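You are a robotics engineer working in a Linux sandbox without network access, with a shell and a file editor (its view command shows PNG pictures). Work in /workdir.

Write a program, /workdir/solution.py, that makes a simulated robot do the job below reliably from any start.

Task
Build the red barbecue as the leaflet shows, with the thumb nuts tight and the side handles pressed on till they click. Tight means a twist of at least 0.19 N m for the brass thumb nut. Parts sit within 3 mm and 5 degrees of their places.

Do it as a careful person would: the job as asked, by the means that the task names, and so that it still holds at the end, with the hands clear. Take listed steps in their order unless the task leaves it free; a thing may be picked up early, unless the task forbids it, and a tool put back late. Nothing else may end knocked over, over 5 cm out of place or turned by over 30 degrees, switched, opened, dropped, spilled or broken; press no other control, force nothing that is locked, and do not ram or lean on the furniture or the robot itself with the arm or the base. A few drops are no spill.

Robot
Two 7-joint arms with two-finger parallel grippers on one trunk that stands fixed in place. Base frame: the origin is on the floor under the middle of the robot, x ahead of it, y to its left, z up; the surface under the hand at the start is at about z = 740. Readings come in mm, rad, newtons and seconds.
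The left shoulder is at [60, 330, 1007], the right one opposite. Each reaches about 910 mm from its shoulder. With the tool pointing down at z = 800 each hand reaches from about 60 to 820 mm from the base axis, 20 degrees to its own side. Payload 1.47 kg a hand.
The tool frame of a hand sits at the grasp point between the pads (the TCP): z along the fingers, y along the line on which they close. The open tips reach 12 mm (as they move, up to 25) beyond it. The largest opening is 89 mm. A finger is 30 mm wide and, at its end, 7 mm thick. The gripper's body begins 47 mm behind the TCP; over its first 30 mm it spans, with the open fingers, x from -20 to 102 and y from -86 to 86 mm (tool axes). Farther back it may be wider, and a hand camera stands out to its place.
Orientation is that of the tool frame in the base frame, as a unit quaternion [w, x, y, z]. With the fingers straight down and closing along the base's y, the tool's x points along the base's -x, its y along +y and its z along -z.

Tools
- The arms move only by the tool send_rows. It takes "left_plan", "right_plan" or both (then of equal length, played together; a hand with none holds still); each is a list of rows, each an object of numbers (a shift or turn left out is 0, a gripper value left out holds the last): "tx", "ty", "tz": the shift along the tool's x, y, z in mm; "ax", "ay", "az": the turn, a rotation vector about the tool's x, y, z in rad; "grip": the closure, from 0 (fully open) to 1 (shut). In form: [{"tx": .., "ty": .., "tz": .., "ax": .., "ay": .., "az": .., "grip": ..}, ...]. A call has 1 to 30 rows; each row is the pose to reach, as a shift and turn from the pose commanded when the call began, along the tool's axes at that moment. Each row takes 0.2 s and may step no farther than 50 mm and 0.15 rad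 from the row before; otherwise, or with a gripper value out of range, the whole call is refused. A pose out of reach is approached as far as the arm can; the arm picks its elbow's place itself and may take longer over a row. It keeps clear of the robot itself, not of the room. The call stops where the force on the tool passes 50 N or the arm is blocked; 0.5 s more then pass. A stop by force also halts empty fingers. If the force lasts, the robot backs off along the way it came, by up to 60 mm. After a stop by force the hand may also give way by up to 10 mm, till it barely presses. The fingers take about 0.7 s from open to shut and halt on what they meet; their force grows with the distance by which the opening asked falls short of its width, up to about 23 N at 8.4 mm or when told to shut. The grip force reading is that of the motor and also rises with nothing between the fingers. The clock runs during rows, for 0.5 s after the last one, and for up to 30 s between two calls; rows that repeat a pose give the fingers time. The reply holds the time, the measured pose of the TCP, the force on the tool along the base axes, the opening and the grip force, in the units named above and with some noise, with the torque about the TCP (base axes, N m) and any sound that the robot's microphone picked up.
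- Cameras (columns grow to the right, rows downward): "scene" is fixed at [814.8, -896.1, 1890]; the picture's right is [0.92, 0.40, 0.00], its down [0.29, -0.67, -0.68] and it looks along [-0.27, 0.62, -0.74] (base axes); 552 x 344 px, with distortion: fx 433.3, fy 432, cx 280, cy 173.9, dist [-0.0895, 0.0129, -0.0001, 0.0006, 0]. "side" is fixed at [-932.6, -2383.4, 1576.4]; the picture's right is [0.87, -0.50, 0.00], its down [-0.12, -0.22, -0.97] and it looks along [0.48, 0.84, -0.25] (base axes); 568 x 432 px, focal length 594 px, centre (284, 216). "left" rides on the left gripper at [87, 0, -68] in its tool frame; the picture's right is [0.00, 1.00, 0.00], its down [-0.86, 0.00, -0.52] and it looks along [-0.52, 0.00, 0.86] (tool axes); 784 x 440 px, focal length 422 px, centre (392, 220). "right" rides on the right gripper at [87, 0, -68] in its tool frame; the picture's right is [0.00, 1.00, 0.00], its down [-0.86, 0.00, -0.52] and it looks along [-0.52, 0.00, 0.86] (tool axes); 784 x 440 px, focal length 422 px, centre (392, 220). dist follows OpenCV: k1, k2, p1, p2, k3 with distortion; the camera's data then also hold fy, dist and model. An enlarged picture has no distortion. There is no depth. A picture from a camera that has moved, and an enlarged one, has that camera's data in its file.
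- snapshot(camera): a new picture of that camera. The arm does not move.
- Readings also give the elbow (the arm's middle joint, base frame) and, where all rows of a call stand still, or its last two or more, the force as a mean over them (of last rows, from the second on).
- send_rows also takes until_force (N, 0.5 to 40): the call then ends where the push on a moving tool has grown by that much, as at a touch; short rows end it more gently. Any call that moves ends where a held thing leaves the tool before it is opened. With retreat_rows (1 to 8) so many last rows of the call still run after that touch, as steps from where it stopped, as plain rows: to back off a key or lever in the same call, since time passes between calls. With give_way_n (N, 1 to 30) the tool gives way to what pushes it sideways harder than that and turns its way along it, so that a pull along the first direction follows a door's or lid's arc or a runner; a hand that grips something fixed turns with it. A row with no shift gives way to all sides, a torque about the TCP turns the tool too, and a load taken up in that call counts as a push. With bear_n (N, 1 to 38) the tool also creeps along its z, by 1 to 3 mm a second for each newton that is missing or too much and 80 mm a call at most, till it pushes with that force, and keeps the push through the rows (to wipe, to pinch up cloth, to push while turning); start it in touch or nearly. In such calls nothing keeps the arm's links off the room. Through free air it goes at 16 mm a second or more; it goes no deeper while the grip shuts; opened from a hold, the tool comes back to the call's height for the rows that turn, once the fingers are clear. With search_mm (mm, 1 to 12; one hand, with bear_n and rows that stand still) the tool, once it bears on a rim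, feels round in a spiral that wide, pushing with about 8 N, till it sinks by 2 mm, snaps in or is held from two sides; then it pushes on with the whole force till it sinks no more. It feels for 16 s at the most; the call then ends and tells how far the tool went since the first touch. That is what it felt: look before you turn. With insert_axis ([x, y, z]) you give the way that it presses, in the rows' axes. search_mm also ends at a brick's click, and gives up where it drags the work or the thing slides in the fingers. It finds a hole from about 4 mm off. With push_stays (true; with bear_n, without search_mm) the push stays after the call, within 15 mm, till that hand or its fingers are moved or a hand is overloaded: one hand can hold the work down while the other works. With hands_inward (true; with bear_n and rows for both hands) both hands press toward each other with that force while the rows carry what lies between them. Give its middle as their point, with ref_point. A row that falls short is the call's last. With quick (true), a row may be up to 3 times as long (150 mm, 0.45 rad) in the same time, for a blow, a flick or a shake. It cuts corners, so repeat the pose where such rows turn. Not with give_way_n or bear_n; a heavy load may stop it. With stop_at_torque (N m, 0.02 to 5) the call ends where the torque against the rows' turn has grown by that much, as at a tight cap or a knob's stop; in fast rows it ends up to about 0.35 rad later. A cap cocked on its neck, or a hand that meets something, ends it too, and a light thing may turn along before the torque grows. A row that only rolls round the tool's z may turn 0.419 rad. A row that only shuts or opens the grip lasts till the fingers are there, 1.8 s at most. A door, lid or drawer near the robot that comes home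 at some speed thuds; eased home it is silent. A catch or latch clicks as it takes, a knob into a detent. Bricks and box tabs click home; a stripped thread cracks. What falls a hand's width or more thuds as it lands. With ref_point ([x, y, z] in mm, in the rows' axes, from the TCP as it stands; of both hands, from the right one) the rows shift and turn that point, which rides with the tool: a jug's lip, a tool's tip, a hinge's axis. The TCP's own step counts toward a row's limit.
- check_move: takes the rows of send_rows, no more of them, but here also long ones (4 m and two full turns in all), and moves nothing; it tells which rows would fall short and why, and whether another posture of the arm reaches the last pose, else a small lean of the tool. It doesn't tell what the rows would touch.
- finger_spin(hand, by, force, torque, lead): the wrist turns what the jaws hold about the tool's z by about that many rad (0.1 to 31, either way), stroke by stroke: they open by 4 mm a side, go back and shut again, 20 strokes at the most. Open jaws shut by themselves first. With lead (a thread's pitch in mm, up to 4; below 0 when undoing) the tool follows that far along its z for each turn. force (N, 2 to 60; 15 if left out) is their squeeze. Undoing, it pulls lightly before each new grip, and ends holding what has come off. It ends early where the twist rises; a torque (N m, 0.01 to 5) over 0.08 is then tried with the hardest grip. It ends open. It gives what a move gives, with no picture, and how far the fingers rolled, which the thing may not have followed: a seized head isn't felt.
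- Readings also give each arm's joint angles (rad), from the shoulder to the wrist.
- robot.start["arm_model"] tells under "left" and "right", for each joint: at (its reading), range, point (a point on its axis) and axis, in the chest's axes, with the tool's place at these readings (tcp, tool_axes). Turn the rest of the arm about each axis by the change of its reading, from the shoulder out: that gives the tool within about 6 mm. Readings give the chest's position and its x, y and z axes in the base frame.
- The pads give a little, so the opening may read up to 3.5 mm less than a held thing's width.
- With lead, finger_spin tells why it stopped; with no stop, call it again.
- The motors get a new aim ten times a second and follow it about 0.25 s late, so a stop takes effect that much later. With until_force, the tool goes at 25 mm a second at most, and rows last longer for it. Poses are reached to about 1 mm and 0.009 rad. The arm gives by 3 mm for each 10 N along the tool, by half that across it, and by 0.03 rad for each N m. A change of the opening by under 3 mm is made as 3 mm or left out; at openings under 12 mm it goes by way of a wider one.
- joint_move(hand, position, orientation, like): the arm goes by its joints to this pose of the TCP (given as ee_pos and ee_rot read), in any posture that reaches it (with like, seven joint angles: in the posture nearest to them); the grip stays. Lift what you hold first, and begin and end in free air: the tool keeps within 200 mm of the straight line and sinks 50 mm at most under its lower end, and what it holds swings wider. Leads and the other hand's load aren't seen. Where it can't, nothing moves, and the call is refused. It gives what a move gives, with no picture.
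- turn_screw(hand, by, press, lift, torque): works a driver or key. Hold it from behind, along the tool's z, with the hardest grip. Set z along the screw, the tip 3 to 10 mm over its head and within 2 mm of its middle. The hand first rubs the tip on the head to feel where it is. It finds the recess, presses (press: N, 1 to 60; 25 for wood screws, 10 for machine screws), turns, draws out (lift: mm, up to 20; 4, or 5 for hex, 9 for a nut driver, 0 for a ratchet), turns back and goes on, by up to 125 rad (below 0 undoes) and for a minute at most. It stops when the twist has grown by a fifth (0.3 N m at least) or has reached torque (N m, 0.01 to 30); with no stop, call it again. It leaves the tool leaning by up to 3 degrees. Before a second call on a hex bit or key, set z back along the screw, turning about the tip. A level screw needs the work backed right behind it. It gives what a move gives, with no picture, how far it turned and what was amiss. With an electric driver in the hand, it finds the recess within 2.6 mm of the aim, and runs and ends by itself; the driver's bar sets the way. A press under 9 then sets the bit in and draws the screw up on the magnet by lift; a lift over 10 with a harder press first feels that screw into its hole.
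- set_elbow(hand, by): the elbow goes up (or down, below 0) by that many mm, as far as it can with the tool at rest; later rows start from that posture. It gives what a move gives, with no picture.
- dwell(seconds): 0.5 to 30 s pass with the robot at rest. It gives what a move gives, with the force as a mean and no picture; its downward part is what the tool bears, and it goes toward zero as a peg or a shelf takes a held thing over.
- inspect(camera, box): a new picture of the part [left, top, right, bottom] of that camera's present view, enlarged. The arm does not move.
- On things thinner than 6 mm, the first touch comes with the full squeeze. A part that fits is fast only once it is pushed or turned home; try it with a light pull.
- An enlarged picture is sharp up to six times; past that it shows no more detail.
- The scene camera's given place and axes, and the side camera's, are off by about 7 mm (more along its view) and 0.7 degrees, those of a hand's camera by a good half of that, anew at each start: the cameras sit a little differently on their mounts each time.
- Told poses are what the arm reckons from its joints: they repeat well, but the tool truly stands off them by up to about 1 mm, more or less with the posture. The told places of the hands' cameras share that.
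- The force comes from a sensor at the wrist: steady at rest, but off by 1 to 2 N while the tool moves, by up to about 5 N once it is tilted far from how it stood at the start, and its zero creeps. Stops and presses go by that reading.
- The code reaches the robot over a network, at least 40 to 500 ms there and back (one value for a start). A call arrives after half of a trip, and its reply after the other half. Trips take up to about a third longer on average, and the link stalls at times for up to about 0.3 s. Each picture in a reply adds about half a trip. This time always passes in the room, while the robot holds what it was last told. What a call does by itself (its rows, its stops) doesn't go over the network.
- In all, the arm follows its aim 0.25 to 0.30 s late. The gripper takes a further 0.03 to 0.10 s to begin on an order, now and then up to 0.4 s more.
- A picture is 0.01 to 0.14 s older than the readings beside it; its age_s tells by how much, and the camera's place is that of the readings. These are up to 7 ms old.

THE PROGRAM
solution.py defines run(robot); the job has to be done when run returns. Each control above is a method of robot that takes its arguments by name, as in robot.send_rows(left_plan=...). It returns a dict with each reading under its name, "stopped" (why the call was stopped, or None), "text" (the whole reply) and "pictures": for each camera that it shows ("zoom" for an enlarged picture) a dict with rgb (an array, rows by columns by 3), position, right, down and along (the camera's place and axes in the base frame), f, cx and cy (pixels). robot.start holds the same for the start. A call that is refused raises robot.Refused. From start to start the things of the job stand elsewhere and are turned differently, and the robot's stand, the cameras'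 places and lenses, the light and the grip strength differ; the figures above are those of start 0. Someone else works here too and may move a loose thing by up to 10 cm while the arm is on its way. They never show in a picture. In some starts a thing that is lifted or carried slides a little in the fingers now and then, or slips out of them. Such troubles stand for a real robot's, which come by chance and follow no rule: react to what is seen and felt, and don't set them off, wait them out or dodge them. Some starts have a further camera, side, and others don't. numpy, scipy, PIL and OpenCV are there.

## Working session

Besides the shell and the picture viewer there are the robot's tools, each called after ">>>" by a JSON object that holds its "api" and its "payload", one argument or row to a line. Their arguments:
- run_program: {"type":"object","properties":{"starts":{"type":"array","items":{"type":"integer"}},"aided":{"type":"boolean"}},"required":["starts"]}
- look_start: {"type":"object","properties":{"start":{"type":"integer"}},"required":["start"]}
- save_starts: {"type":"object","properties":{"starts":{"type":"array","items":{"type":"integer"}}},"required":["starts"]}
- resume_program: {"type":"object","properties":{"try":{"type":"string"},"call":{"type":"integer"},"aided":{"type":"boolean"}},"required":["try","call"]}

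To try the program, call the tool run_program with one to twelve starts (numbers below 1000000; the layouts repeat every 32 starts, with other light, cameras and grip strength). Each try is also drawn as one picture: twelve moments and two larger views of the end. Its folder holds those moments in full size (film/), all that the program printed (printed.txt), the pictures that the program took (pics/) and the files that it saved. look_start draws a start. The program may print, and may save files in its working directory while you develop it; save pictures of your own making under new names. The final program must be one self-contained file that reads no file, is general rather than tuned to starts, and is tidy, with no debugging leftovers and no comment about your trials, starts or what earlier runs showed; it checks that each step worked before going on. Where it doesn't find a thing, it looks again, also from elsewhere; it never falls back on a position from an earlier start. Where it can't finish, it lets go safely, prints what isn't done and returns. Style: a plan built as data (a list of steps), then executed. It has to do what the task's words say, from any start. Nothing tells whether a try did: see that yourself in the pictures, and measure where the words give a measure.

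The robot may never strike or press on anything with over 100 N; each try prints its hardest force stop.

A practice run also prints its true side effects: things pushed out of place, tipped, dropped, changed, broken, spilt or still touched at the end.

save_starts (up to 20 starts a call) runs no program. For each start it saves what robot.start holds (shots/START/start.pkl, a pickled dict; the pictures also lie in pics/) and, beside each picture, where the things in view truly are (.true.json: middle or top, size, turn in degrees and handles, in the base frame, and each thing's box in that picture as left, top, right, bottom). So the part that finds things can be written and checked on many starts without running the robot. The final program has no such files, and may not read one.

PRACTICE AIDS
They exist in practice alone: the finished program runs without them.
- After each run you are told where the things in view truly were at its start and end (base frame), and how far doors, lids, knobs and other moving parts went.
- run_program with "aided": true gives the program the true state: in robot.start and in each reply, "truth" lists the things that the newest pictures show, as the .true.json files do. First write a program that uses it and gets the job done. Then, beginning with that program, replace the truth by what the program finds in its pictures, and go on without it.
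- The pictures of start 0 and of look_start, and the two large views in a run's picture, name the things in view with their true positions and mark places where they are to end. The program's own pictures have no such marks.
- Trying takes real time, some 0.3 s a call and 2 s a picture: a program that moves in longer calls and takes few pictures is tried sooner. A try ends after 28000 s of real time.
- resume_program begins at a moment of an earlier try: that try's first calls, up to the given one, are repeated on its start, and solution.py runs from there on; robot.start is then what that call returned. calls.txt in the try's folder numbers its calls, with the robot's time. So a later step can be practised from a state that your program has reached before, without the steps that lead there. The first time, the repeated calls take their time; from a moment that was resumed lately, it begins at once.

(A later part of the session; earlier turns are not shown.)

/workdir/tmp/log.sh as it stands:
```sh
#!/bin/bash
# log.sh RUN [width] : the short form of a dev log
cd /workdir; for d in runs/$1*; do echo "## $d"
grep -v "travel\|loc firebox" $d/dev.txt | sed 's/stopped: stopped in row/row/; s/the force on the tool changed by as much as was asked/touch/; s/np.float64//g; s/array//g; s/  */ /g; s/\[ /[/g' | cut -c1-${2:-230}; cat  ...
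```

```bash
cd /workdir; cat src/70_planner.py src/60_survey.py
```

```text
# ---------------------------------------------------------------------------------------------
# Choosing hands and holds
# ---------------------------------------------------------------------------------------------

PLAY = 6.0          # how much wider than a part the fingers open, at the least
MOST_COST = 7.0


@functools.cache
def holds_of(kind):
    """The costs and the tool poses, in the part's frame, of the ways to hold it; the cheapest first."""
    tip, holds = fingertip(kind.width), []
    pad = np.array([(x, 0, tip - z) for x in range(-15, 16) for z in range(43)])
    for heading, (rank, along) in itertools.product((0, np.pi)[:1 + (kind.turns == 1)], enumerate(kind.holds)):
        cost = 0.15 * rank + 0.05 * heading
        for lean in np.arange(-15, 16) * 0.1:
            tool = pointing_down((0, 0, 0), heading, lean)
            points = carry(tool, pad)
            lift = kind.sides[0] - points[:, 2].min()
            touch = points[points[:, 2] + lift <= kind.sides[1]].mean(0)
            holds.append((cost + 1.2 * abs(lean), flat(along - touch[0], 0, lift) @ tool))
        for lean, share, side in itertools.product(np.arange(-31, 32) * 0.1, (0.25, 0.75), (0, -11, 11)):
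            if not kind.turns or (abs(lean) < 1.2 and not rank):
                spot = (along, 0, np.interp(share, (0, 1), kind.sides))
                holds.append((cost + 1.5 + 0.4 * abs(lean) + 0.03 * abs(side),
                              pointing_down(spot, heading, lean) @ flat(side, 0, 4 - tip)))
    return sorted(holds, key=lambda hold: hold[0])


@functools.cache
def presses_of(kind):
    """The costs and the tool poses, in the part's frame, that have the shut fingertips on the middle of its top."""
    top, presses = np.r_[(kind.model.low + kind.model.high)[:2] / 2, kind.model.high[2]], []
    for lean, heading in itertools.product((0, 0.25, -0.25, 0.5, -0.5, 0.75, 1.0), HEADINGS):
        tool = pointing_down((0, 0, 0), heading, lean)
        corners = carry(tool, gripper_model(0, False).corners)
        presses.append((0.6 * abs(lean), pose(top - corners[corners[:, 2] < corners[:, 2].min() + 0.5].mean(0)) @ tool))
    return presses


@functools.cache
def spins(count):
    return np.array([flat(0, 0, 0, 2 * np.pi * index / count) for index in range(count)])


def alike(kind, place):
    """The poses in which a part looks the same as at this one."""
    return place @ spins(kind.turns or 24)


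def nearest_alike(part, place):
    """The pose nearest to the part's own in which it looks the same as at this one."""
    turn = yaw_of(inverse(place) @ part.pose)
    return place @ flat(0, 0, 0, turn - wrap(turn, 2 * np.pi / part.kind.turns) if part.kind.turns else turn)


def on_table(part, place):
    """The place, raised or lowered until the part touches the table."""
    return raised(place, TABLE_Z - carry(place, part.model.corners)[:, 2].min())


@dataclass
class Way:
    """How a hand moves a part from one pose to another."""
    cost: float
    part: Part = None
    hand: str = None
    hold: np.ndarray = None
    start: np.ndarray = None
    end: np.ndarray = None
    dragged: bool = False


class Planner(Surveyor):
    """Works out which hand takes which part, and how."""

    def __init__(self, robot):
        super().__init__(robot)
        self.misses = []        # tool poses at which the fingers failed to take a part

    def gap(self, part, tool, opening):
        """The room round the gripper on its way to this pose, up to 8 mm; open, it comes from above, shut from behind."""
        gripper, obstacles = Thing(gripper_model(round(opening), True), tool), self.obstacles(part)
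        gap = 8.0
        for height in (0, 14, 40):
            before = raised(tool, height) if opening else tool @ flat(0, 0, -height)
            gap = clearance(gripper.at(before), obstacles, gap) if gap > 0 else gap
        return gap

    def effort(self, hand, part, tool, opening, limit):
        """The cost of working on the part with the tool at this pose; inf if that can't be done within the limit."""
        joints, strain = best_posture(hand, tool)
        extra = max(-SIDE[hand] * tool[1, 3], 0) / 500 + 1.5 * sum(
            np.dot(apart(tool, miss), (1, 50)) < 12 for miss in self.misses)
        if strain + extra >= limit:
            return np.inf
        above, strain_above = best_posture(hand, raised(tool, 90), joints, 0.1)
        if (above is None or self.limb_room(hand, joints, 15) < 15
                or not self.keeps_off(hand, raised(tool, 90), above, [ASIDE[OTHER[hand]]])):
            return np.inf
        gap = self.gap(part, tool, opening)
        return max(strain, strain_above) + 0.02 * (8 - gap) ** 2 + extra if gap > 0.5 else np.inf

    def stance(self, hand, part, place, hold):
        """The least cost of holding the part at this place, and its pose for that."""
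        kind = part.kind
        on_stud = kind is NUT and place[2, 3] > TABLE_Z + BURNER_SEAT and tilt_of(place) < 0.01
        places = alike(kind, place)[::12 if on_stud else 1]
        tools = places @ hold
        lowest = (tools[:, 2, :3] @ gripper_model(round(kind.width), True).corners.T).min(1) + tools[:, 2, 3]
        handy = ((tools[:, 2, 2] < 0.1) & (np.abs(tools[:, 2, 1]) < 0.6) & (lowest > TABLE_Z + 0.8)
                 & (np.linalg.norm(tools[:, :3, 3] - WRIST_TO_TCP[2] * tools[:, :3, 2] - SHOULDER[hand], axis=1) < 730))
        best = (np.inf, None)
        for turned in sorted(places[handy], key=lambda turned: best_posture(hand, turned @ hold)[1]):
            cost = self.effort(hand, part, turned @ hold, kind.width + PLAY, best[0])
            best = (cost, turned) if cost < best[0] else best
        return best

    def best_way(self, parts, goal, memo, turners=(), limit=MOST_COST):
        """The cheapest way to move one of the parts, rather an early one, to the goal.

        If hands are named that are to turn it there, one of these takes it, with little lean.
        """
        def stance(part, place):
            key = (hand, id(part), id(hold), place.tobytes())
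            if key not in memo:
                memo[key] = self.stance(hand, part, place, hold)
            return memo[key]

        best = Way(limit)
        for (cost, hold), hand in itertools.product(holds_of(parts[0].kind)[:7 if turners else None], turners or HANDS):
            for rank, part in enumerate(parts):
                spent = cost + 0.4 * rank
                if spent < best.cost:
                    taking, start = stance(part, part.pose)
                    if spent + taking < best.cost:
                        setting, end = stance(part, goal)
                        if spent + taking + setting < best.cost:
                            best = Way(spent + taking + setting, part, hand, hold, start, end)
        return best

    def free_spots(self, part, tilt=0.0):
        """Poses on the table with room round them, those handy for both hands first."""
        middle = (part.model.low + part.model.high) / 2
        spots = carry(self.table.pose, area((0, 0), TABLE.high[:2] - 60, 0, 25))
        far = np.max([np.linalg.norm(spots - SHOULDER[hand], axis=1) for hand in HANDS], axis=0)
        yaws = np.arange(4 if tilt else 1 + (part.kind.turns > 0)) * np.pi / 2
        taken, obstacles, room = [], self.obstacles(part), 45 if tilt else 22
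        for spot in spots[np.argsort(far)]:
            if all(np.linalg.norm(spot - other) > 60 for other in taken):
                places = [on_table(part, flat(*spot, yaw) @ pose(turn=(0, tilt, 0)) @ pose(-middle)) for yaw in yaws]
                places = [place for place in places if all(
                    clearance(part.at(raised(place, height)), obstacles, room) >= room for height in (0, 40, 80))]
                taken += [spot] * bool(places)
                yield from places

    def halting_way(self, parts, goal, turners, halts, memo, limit):
        """The way to a halt from which the part can be taken on to the goal."""
        best = Way(limit)
        for part in parts:
            for halt in itertools.chain(halts, itertools.islice(self.free_spots(part), 8)):
                first = self.best_way([part], halt, memo, limit=best.cost - 1.2)
                if first.part:
                    start, part.pose = part.pose, halt
                    first.cost += 1.2 + self.best_way([part], goal, memo, turners, best.cost - 1.2 - first.cost).cost
                    part.pose = start
                    best = first if first.cost < best.cost - 0.01 else best
        return best

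    def slides_of(self, part):
        """The lengths and the ends of the straight ways over the table that are free for a part, the shortest first."""
        obstacles, slides = self.obstacles(part), []
        for heading in np.arange(24) * np.pi / 12 + yaw_of(self.table.pose):
            for length in np.arange(15, 260, 15):
                moved = part.at(pose((length * np.cos(heading), length * np.sin(heading), 0)) @ part.pose)
                if not self.over_table(moved.middle(), 35) or clearance(moved, obstacles, 4) < 4:
                    break
                slides.append((length, moved.pose))
        return sorted(slides, key=lambda slide: slide[0])

    def dragging_way(self, part):
        """The way to drag a part, with the fingertips on its top, to where it is easy to take."""
        def ease(place, limit):
            return min([limit] + [cost + self.stance(hand, part, place, hold)[0] for cost, hold in plain for hand in HANDS])

        plain = [(cost, hold) for cost, hold in holds_of(part.kind) if cost < 1][::9]
        best = Way(ease(part.pose, MOST_COST) - 1.0)
        for length, end in self.slides_of(part):
            spent = length / 120 + (ease(end, best.cost) if length / 120 < best.cost else 0)
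            for (cost, press), hand in itertools.product(presses_of(part.kind), HANDS):
                worst, limit = 0, (best.cost - spent) * 3 - cost
                for share in np.linspace(0, 1, length // 40 + 2):
                    if worst < limit:
                        worst = max(worst, self.effort(hand, part, between(part.pose, end, share) @ press, 0, limit))
                if worst < limit:
                    best = Way(spent + (cost + worst) / 3, part, hand, press, part.pose, end, True)
        return best

    def righting_way(self, part, memo):
        """The way to turn a round part so far that it falls from its head on its side, or from its side on its foot."""
        best = Way(2 * MOST_COST)
        for halt in itertools.islice(self.free_spots(part, 1.83 if tilt_of(part.pose) > 2.2 else 0.26), 16):
            way = self.best_way([part], halt, memo, limit=best.cost)
            best = way if way.part else best
        return best

    def next_way(self, parts, goal, turners, halts):
        """The way to the goal or else one that makes that easier, and whether it leads to the goal."""
        memo = {}
        best = direct = self.best_way(parts, goal, memo, turners)
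        if best.cost > 2.0:
            way = self.halting_way(parts, goal, turners, halts, memo, best.cost)
            best = way if way.part else best
        for part in parts:
            lying = part.pose[2, 3] < TABLE_Z + 3 and tilt_of(part.pose) < 0.1
            if lying and best.cost > 3.5 and not best.dragged:
                way = self.dragging_way(part)
                best = way if way.part else best
            if not best.part and not part.kind.turns and tilt_of(part.pose) > 1.0:
                best = self.righting_way(part, memo)
        if not best.part:
            raise Trouble(f"no hand can take a {parts[0].kind.name} to its place")
        return best, best is direct


# ---------------------------------------------------------------------------------------------
# Knowing where everything is
# ---------------------------------------------------------------------------------------------

def area(centre, half, z, step=30.0):
    """Points on a level rectangle."""
    xs, ys = (np.linspace(middle - size, middle + size, int(2 * size / step) + 2) for middle, size in zip(centre, half))
    return np.array([(x, y, z) for x in xs for y in ys])


class Surveyor(Bench):
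    """Finds the things on the table, and finds them again when they have moved."""

    def look(self, target, distances, fault, hands=HANDS, headings=HEADINGS, zoom_on=None):
        """A picture of the target from where the fault is least."""
        choices = [(hand, *self.viewpoint(hand, target, distances, fault, headings))
                   for hand in hands if hand not in self.held]
        hand, tool, _ = min(choices, key=lambda choice: choice[2])
        if tool is None:
            raise Trouble(f"no hand can look at {target.round()}")
        self.travel(hand, tool)
        return self.snap(hand, zoom_on)

    def look_round(self, part, count, earlier=()):
        """Enlarged pictures of a part from different sides."""
        target, blockers, views = part.middle(), self.things(part), list(earlier)
        points = part.probes()[::len(part.model.probes) // 60 + 1]
        size = np.linalg.norm(part.model.high - part.model.low)

        def fault(sight):
            ray = unit(sight.camera[:3, 3] - target)
            repeats = sum(max(0.0, 0.8 - np.linalg.norm(ray - unit(view.camera[:3, 3] - target))) for view in views)
            return 5 * (1 - sight.shows(points, blockers).mean()) + (1 - ray[2]) + 2.5 * repeats

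        for _ in range(count):
            views.append(self.look(target, (270 + size / 3,), fault, zoom_on=surroundings(points, 35)))
        return views

    def cover(self, views, points, enough):
        """Adds pictures to the views until all these points have been seen well enough from above."""
        blockers = [thing for thing in self.things() if thing not in self.parts]

        def worth(sight):
            return sight.shows(points, blockers) * unit(sight.camera[:3, 3] - points)[:, 2] ** 2

        hidden = np.any([thing.model.hides(carry(inverse(thing.pose), points), 1e5 * UP, 12) for thing in blockers], 0)
        lack = np.where(hidden, 0, enough - sum(map(worth, views))).clip(0)
        near = np.exp(-(cdist(points, points) / 120) ** 2)
        while (near @ lack ** 2).max() > 0.8:
            worst = np.argmax(near @ lack ** 2)
            target, total = points[worst], lack.sum()
            focus = lack * (0.3 + near[worst])
            hand = "left" if target[1] > 0 else "right"
            views.append(self.look(target, (400,), lambda sight: 6 * (1 - worth(sight) @ focus / focus.sum()), [hand]))
            lack = (lack - worth(views[-1])).clip(0)
            if lack.sum() > total - 3:
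                lack[near[worst] > 0.4] = 0
        return views

    def find_firebox(self, spots):
        """Looks for the firebox from above these spots in turn; gives the picture that showed it."""
        for hand, spot in itertools.product(HANDS, spots):
            self.travel(hand, looking_at((*spot, TABLE_Z), 470, 0, -0.1))
            view, guess = self.snap(hand), Thing(FIREBOX, flat(*spot, TABLE_Z))
            poses = scan(guess, [view], [], grid((150, 10), (200, 10), 0, 0, 0, (0.4, 0.05)), 10, count=4)
            found = best_fit(guess, poses, [view], [], (10, 10, 8, 0.01, 0.01, 0.05), (8, 4, 2, 1))
            if found.match > 0.45:
                self.firebox = Thing(FIREBOX, flat(*found.pose[:2, 3], TABLE_Z, yaw_of(found.pose)))
                return view
        raise Trouble("the firebox isn't to be seen")

    def look_into_firebox(self, hand, heading):
        points = carry(self.firebox.pose, area((0, 40 * SIDE[hand]), (120, 140), 90))
        target = points.mean(0)

        def fault(sight):
            return 4 * (1 - sight.shows(points, []).mean()) + 3 * (1 - unit(sight.camera[:3, 3] - target)[2])

        return self.look(target, (300, 380), fault, [hand], heading + np.array([-0.4, 0, 0.4]))

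    def calibrate_cameras(self, views):
        """Calibrates the cameras on the firebox; tells whether several views of each agree."""
        calibrate(self.firebox, views, self.mounts, True)
        return min(calibrate(self.firebox, views, self.mounts, False).values()) >= 2

    def find_table_and_leaflet(self, views):
        covers = self.things(self.leaflet)
        chart = Chart(TABLE_Z, self.table.pose[:3, 3], (520, 750), 5)
        wood = chart.tone(views, self.table, covers, "wood")
        for _, self.table.pose in chart.places_by_tone(TABLE, np.arange(-5, 6) * 0.02, wood, 40, 1):
            self.leaflet.pose = self.table.pose @ flat(160, 0)
        poses = scan(self.leaflet, views, covers, grid((80, 4), (80, 4), 0, 0, 0, (0.12, 0.02)), 4)
        self.leaflet.pose = best_fit(self.leaflet, poses, views, covers, (10, 10, 0, 0, 0, 0.02), (6, 3, 1.5)).pose

    def over_table(self, points, margin):
        return (np.abs(carry(inverse(self.table.pose), points)[..., :2]) < TABLE.high[:2] - margin).all(-1)

    def missing(self, kind):
        return kind.count - sum(part.kind is kind for part in self.parts)

    def find_parts(self, views):
        """Adds the parts that are still missing and that the views show on the table."""
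        centre, half = self.table.pose[:3, 3], TABLE.high[:2] + (15, 100)
        for kind in filter(self.missing, KINDS):
            if kind is not POST:
                beds = [part for part in self.parts if kind is NUT and part.kind is not NUT and not part.step]
                poses = find_lying(kind, self.missing(kind), views, self.table, self.things(self.board, *beds), centre, half)
            else:
                found = find_board(views, self.things(self.board), centre, half)
                poses = [found.pose @ hole for hole in BOARD_HOLES if found.match > 0.42]
                self.board = Thing(BOARD, found.pose) if poses else None
            self.parts += [Part(kind.model, place, kind) for place in poses]

    def parts_on_firebox(self):
        loads = [part for part, _ in self.held.values()]
        return [part for part in self.parts if part not in loads and part.middle()[2] > TABLE_Z + 40
                and (np.abs(carry(inverse(self.firebox.pose), part.middle())[:2]) < (160, 240)).all()]

    def shift_firebox(self, new_pose):
        for part in self.parts_on_firebox():
            part.pose = new_pose @ inverse(self.firebox.pose) @ part.pose
        self.firebox.pose = new_pose

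    def inspect_nut(self, part):
        views = self.look_round(part, 2)
        centre = brass_spot(views, self.table, self.things(part, *self.parts), part.middle(), 16)
        seen = fit_nut(centre, views, self.things(part))
        if not seen.convinces():
            raise Trouble("the thumb nut isn't where it was")
        part.pose = seen.pose

    def review(self, views):
        """Corrects the poses of the loose parts that the views show, and forgets those that have gone."""
        for part in [part for part in self.parts if not part.step]:
            blockers = self.things(part)
            showing = [view for view in views if view.shows(part.probes(), blockers).mean() > 0.6]
            if showing:
                seen = fit(part, showing, blockers, LYING[0], (3, 1.5, 1), pose(part.middle()))
                if seen.convinces():
                    part.pose = seen.pose
                else:
                    self.parts.remove(part)

    def look_again(self, spot):
        """Looks round this spot, and farther while a part is missing, for things that have moved."""
        self.call("send_rows", left_plan=[{"grip": 1.0}], right_plan=[{"grip": 1.0}])
        points, views = carry(self.table.pose, area((0, 0), TABLE.high[:2] - 10, 10, 40)), []
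        for radius, enough in ((220, 1.4), (1500, 1.4), (1500, 2.8)):
            self.cover(views, points[np.linalg.norm((points - spot)[:, :2], axis=1) < radius], enough)
            self.review(views)
            self.find_parts(views)
            if not any(map(self.missing, KINDS)):
                return

    def survey(self):
        """Finds the firebox, calibrates both cameras on it, and finds all the other things."""
        self.call("send_rows", left_plan=[{"grip": 1.0}], right_plan=[{"grip": 1.0}])
        self.go_home()
        views = [self.find_firebox(((560, 90), (520, 230), (560, -60)))]
        self.leaflet = Thing(LEAFLET, self.firebox.pose @ flat(150, 0))
        self.table = Thing(TABLE, flat(*self.firebox.pose[:2, 3], TABLE_Z))
        self.cover(views, carry(self.table.pose, area((20, 0), TABLE.high[:2] - 20, 10, 40)), 1.0)
        for headings in ((np.pi / 2, -np.pi / 2), (0.0, np.pi), (0.8, -0.8)):
            views += [self.look_into_firebox(hand, heading) for hand in HANDS for heading in headings]
            if self.calibrate_cameras(views):
                break
        else:
            raise Trouble("the cameras could not be calibrated on the firebox")
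        self.find_table_and_leaflet(views)
        for enough in (1.4, 2.8, 4.2):
            self.cover(views, carry(self.table.pose, area((0, 0), TABLE.high[:2] - 10, 10, 40)), enough)
            self.find_parts(views)
            if not any(map(self.missing, KINDS)):
                break
        return views


def surroundings(points, margin):
    """The corners of a box round the points."""
    return np.array(list(itertools.product(*zip(points.min(0) - margin, points.max(0) + margin))))
```

```bash
cd /workdir; cat src/40_arms.py src/50_bench.py src/15_models.py
```

```text
# ---------------------------------------------------------------------------------------------
# Moving the arms
# ---------------------------------------------------------------------------------------------

ROW_KEYS = ("tx", "ty", "tz", "ax", "ay", "az")
MOST_ROWS = 30
GIVE = 0.35         # how far the arm gives for each newton along the tool


class Trouble(Exception):
    """Something did not go as planned."""


def between(a, b, share):
    """The pose part of the way along the straight line and the shortest turn from a to b."""
    result = a @ pose(turn=turn_of(inverse(a) @ b) * share)
    result[:3, 3] = a[:3, 3] + (b[:3, 3] - a[:3, 3]) * share
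    return result


def subdivided(start, waypoints, step, turn):
    poses = []
    for end in waypoints:
        distance, angle = apart(start, end)
        count = int(max(distance / step, angle / turn)) + 1
        poses += [between(start, end, (index + 1) / count) for index in range(count)]
        start = end
    return poses


def closure(opening):
    return float(np.clip(1 - opening / 88.7, 0, 1))


def rows_for(start, poses, openings=()):
    rows = [dict(zip(ROW_KEYS, map(float, twist_of(inverse(start) @ goal)))) for goal in poses]
    for row, opening in zip(rows, openings):
        row["grip"] = closure(opening)
    return rows


class Arms:
    """The robot's controls, in terms of poses in the base frame."""

    def __init__(self, robot):
        self.robot = robot
        self.state = dict(robot.start)
        self.aim = {hand: self.tool(hand) for hand in HANDS}
        self.heard = ""

    def call(self, control, **arguments):
        try:
            reply = getattr(self.robot, control)(**arguments)
        except self.robot.Refused as refusal:
            raise Trouble(f"{control} was refused: {refusal}") from refusal
        self.state.update(reply)
        self.heard += f"{reply.get('heard', '')} "
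        return reply

    def tool(self, hand):
        w, x, y, z = self.state[f"{hand}_ee_rot"]
        return pose(self.state[f"{hand}_ee_pos"], Rotation.from_quat([x, y, z, w]).as_rotvec())

    def joints(self, hand):
        return np.array(self.state[f"{hand}_joint angles"])

    def force(self, hand):
        return np.array(self.state[f"{hand}_contact_force"])

    def opening(self, hand):
        return self.state[f"{hand}_gripper_width"]

    def send(self, hand, poses, openings=(), **options):
        """Sends one call's rows; tells why the hand stopped short, if it did."""
        start = self.aim[hand]
        reply = self.call("send_rows", **{f"{hand}_plan": rows_for(start, poses, openings)}, **options)
        stop = reply["stopped"] or ("out of reach" if "out of reach" in reply["text"] else None)
        tool, self.aim[hand] = self.tool(hand), poses[-1]
        if stop:
            self.aim[hand] = min(subdivided(start, poses, 0.3, 0.004), key=lambda passed: np.dot(apart(passed, tool), (1, 80)))
        elif "bear_n" in options:
            sunk = (inverse(poses[-1]) @ tool)[2, 3] + GIVE * options["bear_n"]
            self.aim[hand] = poses[-1] @ flat(0, 0, sunk)
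        if "search_mm" in options or (stop and apart(self.aim[hand], tool)[0] > 3):
            self.aim[hand] = tool
        return stop

    def move(self, hand, *waypoints, step=35.0, turn=0.14, **options):
        """Goes through the waypoints on straight lines; tells why it stopped short, if it did."""
        poses = subdivided(self.aim[hand], waypoints, step, turn) + [waypoints[-1]]
        while poses:
            count = next((index for index, goal in enumerate(poses[:MOST_ROWS])
                          if apart(self.aim[hand], goal)[1] > 2.8), MOST_ROWS)
            stop = self.send(hand, poses[:count], **options)
            if stop:
                return stop
            poses = poses[count:]
        return None

    def swing(self, hand, tool, joints):
        """Goes by the joints to a pose in free air, in the posture nearest to these angles."""
        x, y, z, w = map(float, Rotation.from_matrix(tool[:3, :3]).as_quat())
        stop = self.call("joint_move", hand=hand, position=tool[:3, 3].tolist(), orientation=[w, x, y, z],
                         like=joints.tolist())["stopped"]
        self.aim[hand] = self.tool(hand) if stop else tool
        return stop

    def grip(self, hand, opening):
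        self.call("send_rows", **{f"{hand}_plan": [{"grip": closure(opening)}]})


# ---------------------------------------------------------------------------------------------
# Getting about and looking
# ---------------------------------------------------------------------------------------------

HOME = {hand: pointing_down((330, 380 * SIDE[hand], 1080), 0) for hand in HANDS}
ASIDE = {hand: pointing_down((200, 440 * SIDE[hand], 1260), 0) for hand in HANDS}
HEADINGS = np.arange(12) * np.pi / 6
LIMB_RADIUS = 62.0


@dataclass(eq=False)
class Part(Thing):
    kind: Kind = None
    step: object = None     # the step whose seat it is in
    fastened: bool = False


class Bench(Arms):
    """The arms, and what is known of the things around them."""

    def __init__(self, robot):
        super().__init__(robot)
        self.mounts = {hand: np.eye(4) for hand in HANDS}
        self.held = {}
        self.firebox = self.table = self.leaflet = self.board = None
        self.parts = []
        self.pedestals = [Thing(PEDESTAL, flat(*SHOULDER[hand][:2], TABLE_Z)) for hand in HANDS]

    def things(self, *without):
        """All that stands on the table, as far as it is known."""
        known = [self.firebox, self.firebox and Thing(KNOBS, self.firebox.pose), self.leaflet, self.board, *self.parts]
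        return [thing for thing in known if thing and thing not in without]

    def obstacles(self, *without):
        room = [Thing(WALL_AND_SHELF, self.table.pose)] if self.table else []
        return self.things(*without) + room + self.pedestals

    def gripper(self, hand, tool=None):
        return Thing(gripper_model(round(self.opening(hand)), True), self.tool(hand) if tool is None else tool)

    def grippers_in_sight(self, hand, tool):
        """What the hand's camera has before it of both grippers, with the hand at this pose."""
        return [Thing(gripper_model(round(self.opening(hand)), False), tool), self.gripper(OTHER[hand])]

    def sight(self, hand, tool):
        return Sight(tool @ CAMERA_IN_TOOL @ self.mounts[hand], self.grippers_in_sight(hand, tool))

    def room(self, hand, tool, joints, enough):
        """The gap that the arm and its load would keep from the room, if smaller than enough."""
        load, obstacles = [self.gripper(hand, tool)], self.obstacles()
        if hand in self.held:
            part, in_hand = self.held[hand]
            load.append(part.at(tool @ in_hand))
            obstacles.remove(part)
        for thing in load:
            enough = min(clearance(thing, obstacles, enough), thing.probes()[:, 2].min() - TABLE_Z)
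        return self.limb_room(hand, joints, enough)

    def limb_room(self, hand, joints, enough):
        limb, loads = limb_points(hand, joints), [part for part, _ in self.held.values()]
        return min(thing.distance(limb, enough + LIMB_RADIUS)
                   for thing in self.obstacles(*loads) if thing not in self.pedestals) - LIMB_RADIUS if self.table else enough

    def arm_points(self, hand, tool, joints):
        points = [limb_points(hand, joints), carry(tool, [(0, 0, -90), (70, 0, -80), (0, 0, -25)])]
        if hand in self.held:
            part, in_hand = self.held[hand]
            ends = np.linspace(part.model.low, part.model.high, 5) * (1, 0, 1)
            points.append(carry(tool @ in_hand, ends))
        return np.vstack(points)

    def keeps_off(self, hand, tool, joints, other_poses=()):
        """Whether the arm would keep clear of the other one, at these poses or else where that is."""
        other = OTHER[hand]
        stances = [(at, best_posture(other, at)[0]) for at in other_poses] or [(self.tool(other), self.joints(other))]
        theirs = np.vstack([self.arm_points(other, *stance) for stance in stances if stance[1] is not None])
        return cdist(self.arm_points(hand, tool, joints), theirs).min() > 2 * LIMB_RADIUS + 45

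    def route(self, hand, goal):
        """The lowest clear way to the goal: where to rise to, and the postures from there to above the goal."""
        start = self.aim[hand]
        for level in sorted({start[2, 3], goal[2, 3], *np.arange(min(start[2, 3], goal[2, 3]) + 30, 1180, 30)}):
            first, last = (raised(end, max(level - end[2, 3], 0)) for end in (start, goal))
            leaving = best_posture(hand, first, self.joints(hand), 1.0)[0] if level > start[2, 3] else self.joints(hand)
            arriving = best_posture(hand, last, self.joints(hand))[0]
            if leaving is None or arriving is None:
                continue
            count = int(max(apart(first, last)[0] / 30, np.abs(arriving - leaving).max() / 0.12)) + 2
            stances = [(joint_frames(hand, joints)[-1], joints) for joints in np.linspace(leaving, arriving, count)[1:]]
            if all(self.room(hand, *stance, 20) >= 20 and self.keeps_off(hand, *stance) for stance in stances[::-1]):
                return first, stances[:-1] + [(last, arriving)]
        return None

    def follow(self, hand, goal):
        """Goes to the goal if there is a clear way; tells whether there was."""
        if np.allclose(self.aim[hand], goal):
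            return True
        route = self.route(hand, goal)
        if route is None:
            return False
        first, stances = route
        stop = self.move(hand, first) if apart(first, self.aim[hand])[0] > 1 else None
        try:
            stop = stop or self.swing(hand, *stances[-1])
        except Trouble:
            stop = self.move(hand, *(tool for tool, _ in stances))
        if not stop and apart(self.aim[hand], goal)[0] > 0.01:
            stop = self.move(hand, goal)
        if stop and stop != "out of reach":
            raise Trouble(f"the {hand} arm was stopped on its way: {stop}")
        return not stop

    def travel(self, hand, goal):
        """Takes the hand through free air to the goal, with the other hand out of the way if need be."""
        if self.follow(hand, goal):
            return
        for mover, rest in ((OTHER[hand], HOME), (OTHER[hand], ASIDE), (hand, HOME), (OTHER[hand], ASIDE)):
            if self.follow(mover, rest[mover]) and self.follow(hand, goal):
                return
        raise Trouble(f"the {hand} arm has no clear way to {goal[:3, 3].round()}")

    def go_home(self):
        for hand in sorted(HANDS, key=lambda hand: -SIDE[hand] * self.aim[hand][1, 3]):
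            self.travel(hand, HOME[hand])

    def viewpoint(self, hand, target, distances, fault, headings=HEADINGS, other_poses=()):
        """The tool pose for looking at the target whose strain and fault are least, or None."""
        options = []
        for distance, heading, slant in itertools.product(distances, headings, (-0.6, -0.3, 0.0, 0.3, 0.6, 0.9)):
            tool = looking_at(target, distance, heading, slant)
            joints, strain = best_posture(hand, tool, self.joints(hand))
            if joints is not None:
                options.append((strain, tool, joints))
        best, least = None, np.inf
        for strain, tool, joints in sorted(options, key=lambda option: option[0]):
            if (strain < least and self.room(hand, tool, joints, 45) >= 45
                    and self.keeps_off(hand, tool, joints, other_poses or [HOME[OTHER[hand]]])):
                cost = strain + fault(self.sight(hand, tool))
                if cost < least:
                    best, least = tool, cost
        return best, least

    def snap(self, hand, zoom_on=None):
        """A picture of the hand's camera; enlarged, if points are given that it has to show."""
        if zoom_on is None:
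            picture = self.call("snapshot", camera=hand)["pictures"][hand]
        else:
            sight = self.sight(hand, self.tool(hand))
            pixels = sight.pixels(zoom_on).clip(0, sight.size)
            half = sight.size / 2 * np.clip((np.ptp(pixels, axis=0) / sight.size).max(), 1 / 4, 1)
            middle = ((pixels.min(0) + pixels.max(0)) / 2).clip(half, sight.size - half)
            box = np.r_[middle - half, middle + half].round().astype(int).tolist()
            picture = self.call("inspect", camera=hand, box=box)["pictures"]["zoom"]
        return View(picture, hand, self.mounts[hand], self.grippers_in_sight(hand, self.tool(hand)))


# ---------------------------------------------------------------------------------------------
# The barbecue, the things around it and the gripper
# ---------------------------------------------------------------------------------------------

BAYS = (118.0, 0.0, -118.0)
STUD_X, STUD_TOP, BURNER_SEAT, TAB = 82.6, 67.0, 56.0, 3.0
NUT_HEIGHT, NUT_COLLAR, NUT_HEAD = 16.0, 4.7, 10.3


def firebox_model():
    """x runs from the knobs to the back; the origin is on the table under the middle of the body."""
    bevel = (3.0, 4.5)
    end = [block(127, 130.5, -177, 177, 46, 102), block(117.9, 130.5, -175.2, 175.2, 102, 104.8),
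           *repeated([guide(1, -20, 20, 126.2, 130.2, 104.8, 113.2, *bevel)], 1, BAYS),
           *repeated([prism(0, [(-1.9, 104.8), (1.9, 104.8), (1.9, 108), (0.6, 112), (-0.6, 112), (-1.9, 108)],
                            117.9, 130.5)], 1, (-59, 59)),
           *mirrored([guide(0, 100, 130.5, 175.2, 180.2, 104.8, 113.2, *bevel)], 1),
           *repeated(mirrored([block(102, 127, 18.1, 34.1, 77.5, 81), guide(0, 102, 127, 28, 34.1, 81, 90.2, *bevel),
                               guide(1, 18.1, 28, 114, 127, 81, 90.2, *bevel)], 1), 1, BAYS)]
    bay = [block(STUD_X - 12.7, STUD_X + 12.7, -12.7, 12.7, 46, BURNER_SEAT), *peg(3, BURNER_SEAT, STUD_TOP, STUD_X, 0),
           block(-91.8, -82, -10.1, 10.1, 46, BURNER_SEAT), lying_rod(0, 3.8, -127, -112, 0, 65.5),
           *mirrored([guide(0, -91.8, -82, 10.1, 17, 46, 72.2, *bevel)], 1)]
    side = [block(-130.5, 130.5, 177, 180.2, 46, 104.8), block(6.3, 17.7, 19.3, 98.7, 46, 59.5),
            *repeated(peg(2.8, 59.5, 68.7, 12, 0), 1, (29, 89)), block(-49.5, 49.5, 180.2, 221.6, 76, 79),
            *repeated(peg(4, 79, 90.2, 0, 209), 0, (-35, 35)), rod(11.1, 71.4, 105, 112, 192)]
    body = [block(-130.5, 130.5, -180.2, 180.2, 42, 46), block(-158.6, -130.5, -178.8, 178.8, 38, 98)]
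    marks = mirrored([ring(7.8, 105, 112, 192)], 1) + [ring(radius, 71.3, -102, -212) for radius in (23.4, 27.8)]
    return Model(body + mirrored(end, 0) + repeated(bay, 1, BAYS) + mirrored(side, 1), marks, 2.0)


def peg(radius, low, high, x, y):
    return [rod(radius, low, high - 1.2, x, y), rod(radius, high - 1.2, high, x, y, radius - 1.2)]


def fingertip(opening):
    """How far the fingertips reach beyond the grasp point."""
    return 24.9 - 0.00256 * (opening - 18) ** 2


@functools.cache
def gripper_model(opening, whole):
    """The fingers and their body in the tool frame; if whole, also the camera and the wrist."""
    tip, half = fingertip(opening), opening / 2
    elbow_y, elbow_z = np.interp(opening, (0, 27, 53, 89), (49, 61, 71, 82)), -42 - 0.29 * opening
    finger = [block(-15, 15, half, half + 6.5, tip - 42, tip), block(-15, 15, half, half + 12.5, tip - 44, tip - 11),
              prism(0, [(half, tip - 40), (half + 15, tip - 40), (elbow_y + 5, elbow_z + 4), (elbow_y + 5, elbow_z - 12),
                        (half, elbow_z - 12)], -19, 19)]
    solids = mirrored(finger, 1) + [block(-35, 35, -49, 49, -150, -45)]
    if whole:
        solids += [block(-58, -35, -35, 35, -116, -80), block(35, 106, -45, 45, -110, -58), rod(52, -300, -150)]
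    return Model(solids, spacing=6.0)


FIREBOX = firebox_model()
KNOBS = Model([*repeated([lying_rod(0, 17, -180, -158.6, 0, 68)], 1, BAYS), lying_rod(1, 7, 178.8, 208, -144, 66),
               rod(28, 66, 71.3, -102, -212), *mirrored(mirrored([rod(12, 0, 42, 105, 155)], 0), 1)], spacing=6.0)
TABLE = Model([block(-375, 375, -600, 600, -30, 0)], spacing=30.0)
WALL_AND_SHELF = Model([block(378, 480, -700, 700, 0, 900), block(-800, 380, 620, 700, 0, 900)], spacing=40.0)
LEAFLET = Model([prism(1, [(0, 1), (166, 300), (168, 299), (2, 0)], -210, 210), block(2, 194, -210, 210, 0, 1)],
                spacing=4.0)
BOARD = Model([block(-120, 120, -50, 50, 0, 14), *repeated([rod(2.4, 14, 22, -39, 25)], 0, (-56, 0, 56))], spacing=2.0)
BOARD_HOLES = (flat(90, 25, 4), flat(90, -25, 4))
PEDESTAL = Model([rod(72, 0, 330)], spacing=15.0)


@dataclass(eq=False)
class Kind:
    """A kind of part.  Its origin is on its underside, its x along its length."""
    name: str
    count: int
    model: Model
    tone: str
    turns: int          # in how many directions it looks the same; 0 if it is round
    width: float        # between the fingers
    sides: tuple        # the heights between which the fingers may hold it
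    holds: tuple        # where along its length they may, the best place first
    lead: float         # how far it goes down from the first touch to its seat
    seen_at: float = 0  # the height at which it shows best from above, if not its middle


def burner_model():
    def section(x, half):
        return prism(0, half + [(-y, z) for y, z in half[::-1]], x, x)[0]

    neck = np.array([section(-14.8, [(13.9, 0), (14, 2.7), (13.9, TAB)]), section(-32.1, [(5, 1.5), (9.3, 9.4), (5, 17.7)])])
    ports = repeated(mirrored([block(-41.9, -40.1, 5.8, 7.6, 14, 16.7)], 1), 0, -6 * np.arange(18))
    return Model([block(-14.8, 15, -14, 14, 0, TAB), neck, lying_rod(0, 9.1, -157, -32.1, 0, 9.4),
                  lying_rod(0, 9.6, -186, -157, 0, 9.4)], [ring(3.5, TAB), patch(-181, -163, -3, 3, 19.4)], 1.3, ports)


BURNER = Kind("burner", 3, burner_model(), "steel", 1, 18.0, (2, 18), (-70, -95, -55), 17.0)
NUT = Kind("thumb nut", 3, Model([rod(2.9, -0.1, 0), rod(7.7, 0, NUT_COLLAR), rod(12, NUT_COLLAR, NUT_HEIGHT)],
                                 [ring(2.9, NUT_HEIGHT)], 0.8), "brass", 0, 24.0, (6, NUT_HEIGHT), (0,), 9.0, 18.0)
CHANNEL = Kind("flame channel", 2, Model([block(-45, 45, -6.5, 6.5, 0, 14)], repeated([ring(3.2, 14)], 0, (-30, 30)), 1.0),
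               "steel", 2, 13.0, (3, 14), (0, -15, 15, -30, 30), 10.0)
TENT = Kind("heat tent", 3, Model([prism(0, [(-27, 0), (27, 0), (27, 8.6), (0, 20), (-27, 8.6)], -113, 113)], spacing=2.0),
            "black", 2, 54.0, (1.5, 8.6), (0, -15, 15), 10.0)
GRATE = Kind("grate", 3, Model(mirrored([block(118.5, 125, -56, 56, 0, 13)], 0) + repeated(
    [block(-118.5, 118.5, -3, 3, 0, 13)], 1, np.arange(-2, 3) * 26.5), spacing=2.0), "black", 2, 59.0, (2, 13), (0,), 9.0)
HANDLE = Kind("side handle", 2, Model([block(-56, 56, -11, 11, 0, 13), prism(0, [
    (-12.2, 14), (12.2, 14), (12.2, 19.8), (11.3, 21.9), (9.2, 22.8), (-9.2, 22.8), (-11.3, 21.9), (-12.2, 19.8)], -57.4, 57.4)]),
    "black", 2, 24.4, (10, 20), (0, -20, 20, -40, 40), 12.0)
CUP = Kind("grease cup", 1, Model([rod(19, 0, 3, top_radius=22), rod(22, 3, 24), rod(25.5, 24, 26), rod(22, 26, 42)],
                                  [ring(21, 42)], 1.0),
           "steel", 0, 44.0, (28, 42), (0,), 24.0)
POST = Kind("rack post", 2, Model([rod(4.5, 0, 1.5, top_radius=6), rod(6, 1.5, 108), rod(3.6, 108, 121.5),
                                   rod(3.6, 121.5, 124, top_radius=1.6)], spacing=1.0),
            "steel", 0, 12.0, (68, 108), (0,), 31.0, 116.0)
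RACK = Kind("warming rack", 1, Model(
    mirrored([rod(9.4, 0, 16, 192), block(179, 183.4, -28, 28, 0, 16)], 0)
    + [lying_rod(0, 2, -179, 179, 13 * index, 14) for index in range(-2, 3)], mirrored([ring(4.2, 16, 192)], 0)),
    "steel", 2, 56.0, (5, 16), (0,), 17.0, 13.0)
KINDS = (NUT, GRATE, TENT, RACK, BURNER, HANDLE, CUP, CHANNEL, POST)
```

```bash
cd /workdir; tmp/log.sh 032_start130 200 | grep -n "TROUBLE\|NOT DONE\|===\|thread\|screwed\|WAY\|review\|missing\|Traceback\|Error" | cut -c1-200
```

```text
2:[55] missing []
3:[55] === STEP 0 left burner t 94 cpu 26 real 131
4:[55] WAY left cost 1.35 lean -0.20 from [461. -198. 741.] to [605. 256. 796.] direct
12:[81] === STEP 1 middle burner t 154 cpu 30 real 189
13:[81] WAY right cost 1.32 lean -0.20 from [425. -284. 741.] to [599. 139. 796.] direct
21:[104] === STEP 2 right burner t 188 cpu 35 real 228
22:[104] WAY right cost 1.54 lean -0.20 from [424. -141. 741.] to [594. 21. 796.] direct
32:[135] === STEP 3 left thumb nut t 237 cpu 40 real 282
33:[135] WAY left cost 0.74 lean 0.00 from [203. -222. 741.] to [604. 257. 799.] direct
35:[143] WAY left cost 0.74 lean 0.02 from [203. -223. 740.] to [604. 257. 799.] direct
41:[167] thread stopped in row 6 (left hand): touch; the commanded pose now lies on the row's line, as far along as the tool got F [0. 0.4 0.4] w 24.3 834.8
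44:[200] screwed F [-0.1 0.5 0.3] w 28.8 t 484.6
47:[203] === STEP 4 middle thumb nut t 486 cpu 46 real 567
48:[203] WAY right cost 1.56 lean -0.20 from [288. -460. 749.] to [599. 139. 799.] direct
50:[207] WAY right cost 1.17 lean -0.20 from [288. -461. 740.] to [599. 139. 799.] direct
56:[227] thread stopped in row 2 (right hand): touch; the commanded pose now lies on the row's line, as far along as the tool got F [1.2 -0.9 0.7] w 24.9 837.5
59:[260] screwed F [0.2 -0.2 -0.1] w 29.1 t 716.5
62:[263] === STEP 5 right thumb nut t 718 cpu 50 real 861
63:[263] WAY right cost 3.76 lean 0.00 from [337. -396. 750.] to [371. -196. 740.] HALT
65:[270] WAY right cost 0.84 lean -0.03 from [335. -396. 754.] to [594. 22. 799.] direct
71:[291] thread stopped in row 6 (right hand): touch; the commanded pose now lies on the row's line, as far along as the tool got F [-0.3 -0.2 -0.5] w 24.9 834.4
74:[325] screwed F [0.4 -0.6 0. ] w 29.1 t 976.0
77:[328] === STEP 6 left flame channel t 978 cpu 71 real 1127
78:[328] WAY left cost 1.07 lean 0.20 from [277. 360. 742.] to [532. 201. 799.] direct
80:[337] === TROUBLE the fingers didn't close on the flame channel t 994 cpu 73 real 1138
81:[349] review lost [('flame channel', ([277., 360., 748.]))]
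82:[349] missing []
83:[349] === STEP 6 left flame channel t 1010 cpu 74 real 1153
84:[349] WAY left cost 1.07 lean -0.00 from [228. -140. 742.] to [532. 201. 799.] direct
92:[374] === STEP 7 right flame channel t 1049 cpu 76 real 1195
93:[374] WAY left cost 1.46 lean -0.20 from [342. 378. 741.] to [526. 83. 799.] direct
101:[397] === STEP 8 left heat tent t 1079 cpu 78 real 1229
102:[397] WAY right cost 1.62 lean 0.50 from [671. -308. 741.] to [522. 260. 821.] direct
110:[422] === STEP 9 middle heat tent t 1120 cpu 82 real 1277
111:[422] WAY right cost 0.36 lean -0.00 from [537. -310. 742.] to [517. 143. 821.] direct
119:[445] === STEP 10 right heat tent t 1153 cpu 84 real 1315
120:[445] WAY right cost 1.22 lean 0.75 from [870. -278. 740.] to [765. -278. 740.] DRAG
122:[453] === TROUBLE the fingertips didn't meet the heat tent t 1172 cpu 86 real 1329
123:[458] TROUBLE IN RECOVERY the right arm has no clear way to [736. -270. 1054.]
124:[458] === STEP 10 right heat tent t 1181 cpu 86 real 1337
125:[458] WAY right cost 1.24 lean -0.50 from [869. -279. 741.] to [753. -310. 741.] DRAG
126:[461] === TROUBLE the right arm has no clear way to [853. -273. 846.] t 1187 cpu 89 real 1344
127:[466] TROUBLE IN RECOVERY the right arm has no clear way to [736. -270. 1054.]
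128:[466] === STEP 10 right heat tent t 1196 cpu 90 real 1352
129:[466] WAY right cost 1.24 lean -0.50 from [869. -279. 741.] to [753. -310. 741.] DRAG
130:[469] === TROUBLE the right arm has no clear way to [853. -273. 846.] t 1202 cpu 92 real 1359
131:[472] TROUBLE IN RECOVERY the right arm has no clear way to [736. -270. 1054.]
132:[472] === STEP 10 right heat tent t 1207 cpu 93 real 1363
133:[472] WAY right cost 1.24 lean -0.50 from [869. -279. 741.] to [753. -310. 741.] DRAG
134:[475] === TROUBLE the right arm has no clear way to [853. -273. 846.] t 1213 cpu 95 real 1370
135:[478] TROUBLE IN RECOVERY the right arm has no clear way to [736. -270. 1054.]
136:[478] === STEP 10 right heat tent t 1218 cpu 96 real 1374
137:[478] WAY right cost 1.24 lean -0.50 from [869. -279. 741.] to [753. -310. 741.] DRAG
138:[481] === TROUBLE the right arm has no clear way to [853. -273. 846.] t 1224 cpu 98 real 1381
139:[484] TROUBLE IN RECOVERY the right arm has no clear way to [736. -270. 1054.]
140:[484] NOT DONE 10
141:[484] === STEP 11 right grate t 1229 cpu 99 real 1385
142:[484] WAY left cost 0.10 lean -0.00 from [358. 467. 741.] to [511. 25. 845.] direct
143:[486] === TROUBLE the right arm has no clear way to [601. -130. 1073.] t 1233 cpu 100 real 1390
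144:[495] review lost []
145:[495] missing []
146:[495] === STEP 11 right grate t 1245 cpu 101 real 1404
147:[495] WAY left cost 0.10 lean -0.00 from [358. 467. 740.] to [511. 25. 845.] direct
148:[497] === TROUBLE the right arm has no clear way to [601. -130. 1073.] t 1249 cpu 102 real 1408
149:[506] review lost []
150:[506] missing []
151:[506] === STEP 11 right grate t 1262 cpu 103 real 1422
152:[506] WAY left cost 0.11 lean -0.00 from [358. 467. 740.] to [511. 25. 845.] direct
153:[508] === TROUBLE the right arm has no clear way to [601. -130. 1073.] t 1266 cpu 105 real 1427
154:[517] review lost []
155:[517] missing []
156:[517] === STEP 11 right grate t 1278 cpu 106 real 1442
157:[517] WAY left cost 0.16 lean -0.00 from [358. 467. 740.] to [511. 25. 845.] direct
158:[519] === TROUBLE the right arm has no clear way to [601. -130. 1073.] t 1282 cpu 107 real 1446
159:[528] review lost []
160:[528] missing []
161:[528] === STEP 11 right grate t 1295 cpu 108 real 1459
162:[528] WAY left cost 0.16 lean -0.00 from [358. 467. 740.] to [511. 25. 845.] direct
163:[530] === TROUBLE the right arm has no clear way to [601. -130. 1073.] t 1299 cpu 109 real 1464
164:[539] review lost []
165:[539] missing []
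166:[539] NOT DONE 11
167:[539] === STEP 12 middle grate t 1311 cpu 110 real 1476
168:[539] WAY left cost 0.14 lean -0.00 from [358. 467. 740.] to [517. 143. 845.] direct
169:[541] === TROUBLE the right arm has no clear way to [606. -12. 1073.] t 1316 cpu 112 real 1480
170:[550] review lost []
171:[550] missing []
172:[550] === STEP 12 middle grate t 1328 cpu 113 real 1494
173:[550] WAY left cost 0.14 lean -0.00 from [358. 467. 740.] to [517. 143. 845.] direct
174:[552] === TROUBLE the right arm has no clear way to [606. -12. 1073.] t 1332 cpu 114 real 1499
175:[561] review lost []
176:[561] missing []
177:[561] === STEP 12 middle grate t 1344 cpu 115 real 1512
178:[561] WAY left cost 0.14 lean -0.00 from [358. 467. 740.] to [517. 143. 845.] direct
179:[563] === TROUBLE the right arm has no clear way to [606. -12. 1073.] t 1348 cpu 116 real 1516
180:[572] review lost []
181:[572] missing []
182:[572] === STEP 12 middle grate t 1361 cpu 118 real 1530
183:[572] WAY left cost 0.14 lean -0.00 from [358. 467. 739.] to [517. 143. 845.] direct
184:[574] === TROUBLE the right arm has no clear way to [606. -12. 1073.] t 1365 cpu 119 real 1533
185:[583] review lost []
186:[583] missing []
187:[583] === STEP 12 middle grate t 1377 cpu 120 real 1547
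188:[583] WAY left cost 0.15 lean -0.00 from [358. 467. 740.] to [517. 143. 845.] direct
189:[585] === TROUBLE the right arm has no clear way to [606. -12. 1073.] t 1381 cpu 121 real 1552
190:[594] review lost []
191:[594] missing []
192:[594] NOT DONE 12
193:[594] === STEP 13 left grate t 1394 cpu 122 real 1567
194:[594] WAY left cost 0.18 lean -0.10 from [342. 633. 740.] to [522. 261. 845.] direct
195:[596] === TROUBLE the right arm has no clear way to [522. 82. 1073.] t 1398 cpu 124 real 1572
196:[603] review lost []
197:[603] missing []
198:[603] === STEP 13 left grate t 1408 cpu 125 real 1583
199:[603] WAY left cost 0.20 lean -0.10 from [342. 633. 739.] to [522. 261. 845.] direct
200:[605] === TROUBLE the right arm has no clear way to [522. 82. 1073.] t 1412 cpu 126 real 1588
201:[612] review lost []
202:[612] missing []
203:[612] === STEP 13 left grate t 1422 cpu 127 real 1599
204:[612] WAY left cost 1.61 lean 0.10 from [342. 633. 739.] to [522. 261. 845.] direct
205:[614] === TROUBLE the right arm has no clear way to [522. 82. 1073.] t 1427 cpu 129 real 1603
206:[621] review lost []
207:[621] missing []
208:[621] === STEP 13 left grate t 1437 cpu 129 real 1614
209:[621] WAY left cost 1.62 lean -0.10 from [342. 633. 738.] to [522. 261. 845.] direct
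210:[623] === TROUBLE the right arm has no clear way to [522. 82. 1073.] t 1441 cpu 131 real 1618
211:[630] review lost []
212:[630] missing []
213:[630] === STEP 13 left grate t 1451 cpu 131 real 1629
214:[630] WAY left cost 1.62 lean -0.10 from [342. 633. 739.] to [522. 261. 845.] direct
215:[632] === TROUBLE the right arm has no clear way to [522. 82. 1073.] t 1455 cpu 133 real 1633
216:[639] review lost []
217:[639] missing []
218:[639] NOT DONE 13
219:[639] === STEP 14 left side handle t 1466 cpu 134 real 1644
220:[639] WAY left cost 1.90 lean 0.50 from [842. 621. 741.] to [526. 352. 819.] direct
221:[641] === TROUBLE the right arm has no clear way to [526. 85. 1130.] t 1471 cpu 136 real 1650
222:[646] review lost []
223:[646] missing []
224:[646] === STEP 14 left side handle t 1478 cpu 137 real 1657
225:[646] WAY left cost 1.92 lean 0.50 from [842. 621. 739.] to [526. 352. 819.] direct
226:[648] === TROUBLE the right arm has no clear way to [526. 85. 1130.] t 1484 cpu 139 real 1664
227:[653] review lost []
228:[653] missing []
229:[653] === STEP 14 left side handle t 1491 cpu 139 real 1671
230:[653] WAY left cost 1.91 lean 0.50 from [842. 622. 739.] to [526. 352. 819.] direct
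231:[655] === TROUBLE the right arm has no clear way to [526. 85. 1130.] t 1497 cpu 142 real 1678
232:[660] review lost []
233:[660] missing []
234:[660] === STEP 14 left side handle t 1504 cpu 142 real 1684
235:[660] WAY left cost 1.90 lean 0.50 from [842. 622. 738.] to [526. 352. 819.] direct
236:[662] === TROUBLE the right arm has no clear way to [526. 85. 1130.] t 1509 cpu 145 real 1690
237:[667] review lost []
238:[667] missing []
239:[667] === STEP 14 left side handle t 1516 cpu 145 real 1696
240:[667] WAY left cost 1.91 lean 0.50 from [842. 622. 738.] to [526. 352. 819.] direct
241:[669] === TROUBLE the right arm has no clear way to [526. 85. 1130.] t 1522 cpu 147 real 1703
242:[674] review lost []
243:[674] missing []
244:[674] NOT DONE 14
245:[674] === STEP 15 right side handle t 1529 cpu 148 real 1710
246:[674] WAY left cost 1.84 lean 0.49 from [824. 438. 739.] to [507. -66. 819.] direct
247:[680] === TROUBLE the left arm has no clear way to [823. 440. 822.] t 1542 cpu 149 real 1722
248:[687] review lost []
249:[687] missing []
250:[687] === STEP 15 right side handle t 1552 cpu 150 real 1733
251:[687] WAY left cost 1.84 lean 0.49 from [824. 439. 741.] to [507. -66. 819.] direct
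252:[692] === TROUBLE the left arm has no clear way to [822. 441. 823.] t 1564 cpu 151 real 1745
253:[699] review lost []
254:[699] missing []
255:[699] === STEP 15 right side handle t 1573 cpu 152 real 1754
256:[699] WAY left cost 1.84 lean 0.49 from [824. 438. 740.] to [507. -66. 819.] direct
257:[704] === TROUBLE the left arm has no clear way to [823. 441. 823.] t 1585 cpu 153 real 1766
258:[711] review lost []
259:[711] missing []
260:[711] === STEP 15 right side handle t 1596 cpu 153 real 1776
261:[711] WAY left cost 1.83 lean 0.48 from [824. 439. 741.] to [507. -66. 819.] direct
262:[716] === TROUBLE the left arm has no clear way to [822. 441. 824.] t 1608 cpu 155 real 1787
263:[723] review lost []
264:[723] missing []
265:[723] === STEP 15 right side handle t 1617 cpu 155 real 1796
266:[723] WAY left cost 1.83 lean 0.48 from [824. 439. 741.] to [507. -66. 819.] direct
267:[728] === TROUBLE the left arm has no clear way to [822. 441. 824.] t 1629 cpu 157 real 1807
268:[735] review lost []
269:[735] missing []
270:[735] NOT DONE 15
271:[735] === STEP 16 grease cup t 1639 cpu 157 real 1816
272:[735] WAY right cost 0.26 lean 0.00 from [692. -153. 741.] to [405. -64. 787.] direct
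280:[757] === STEP 17 left rack post t 1672 cpu 160 real 1849
281:[757] WAY left cost 1.21 lean 0.39 from [450. -345. 745.] to [637. 330. 815.] direct
289:[784] === STEP 18 right rack post t 1724 cpu 163 real 1898
290:[784] WAY right cost 0.03 lean -0.00 from [449. -395. 745.] to [619. -54. 815.] direct
304:[821] === STEP 19 warming rack t 1801 cpu 167 real 1996
305:[821] WAY left cost 0.75 lean -0.40 from [273. 127. 739.] to [628. 139. 923.] direct
313:[845] === END t 1842 cpu 168 real 2037
```

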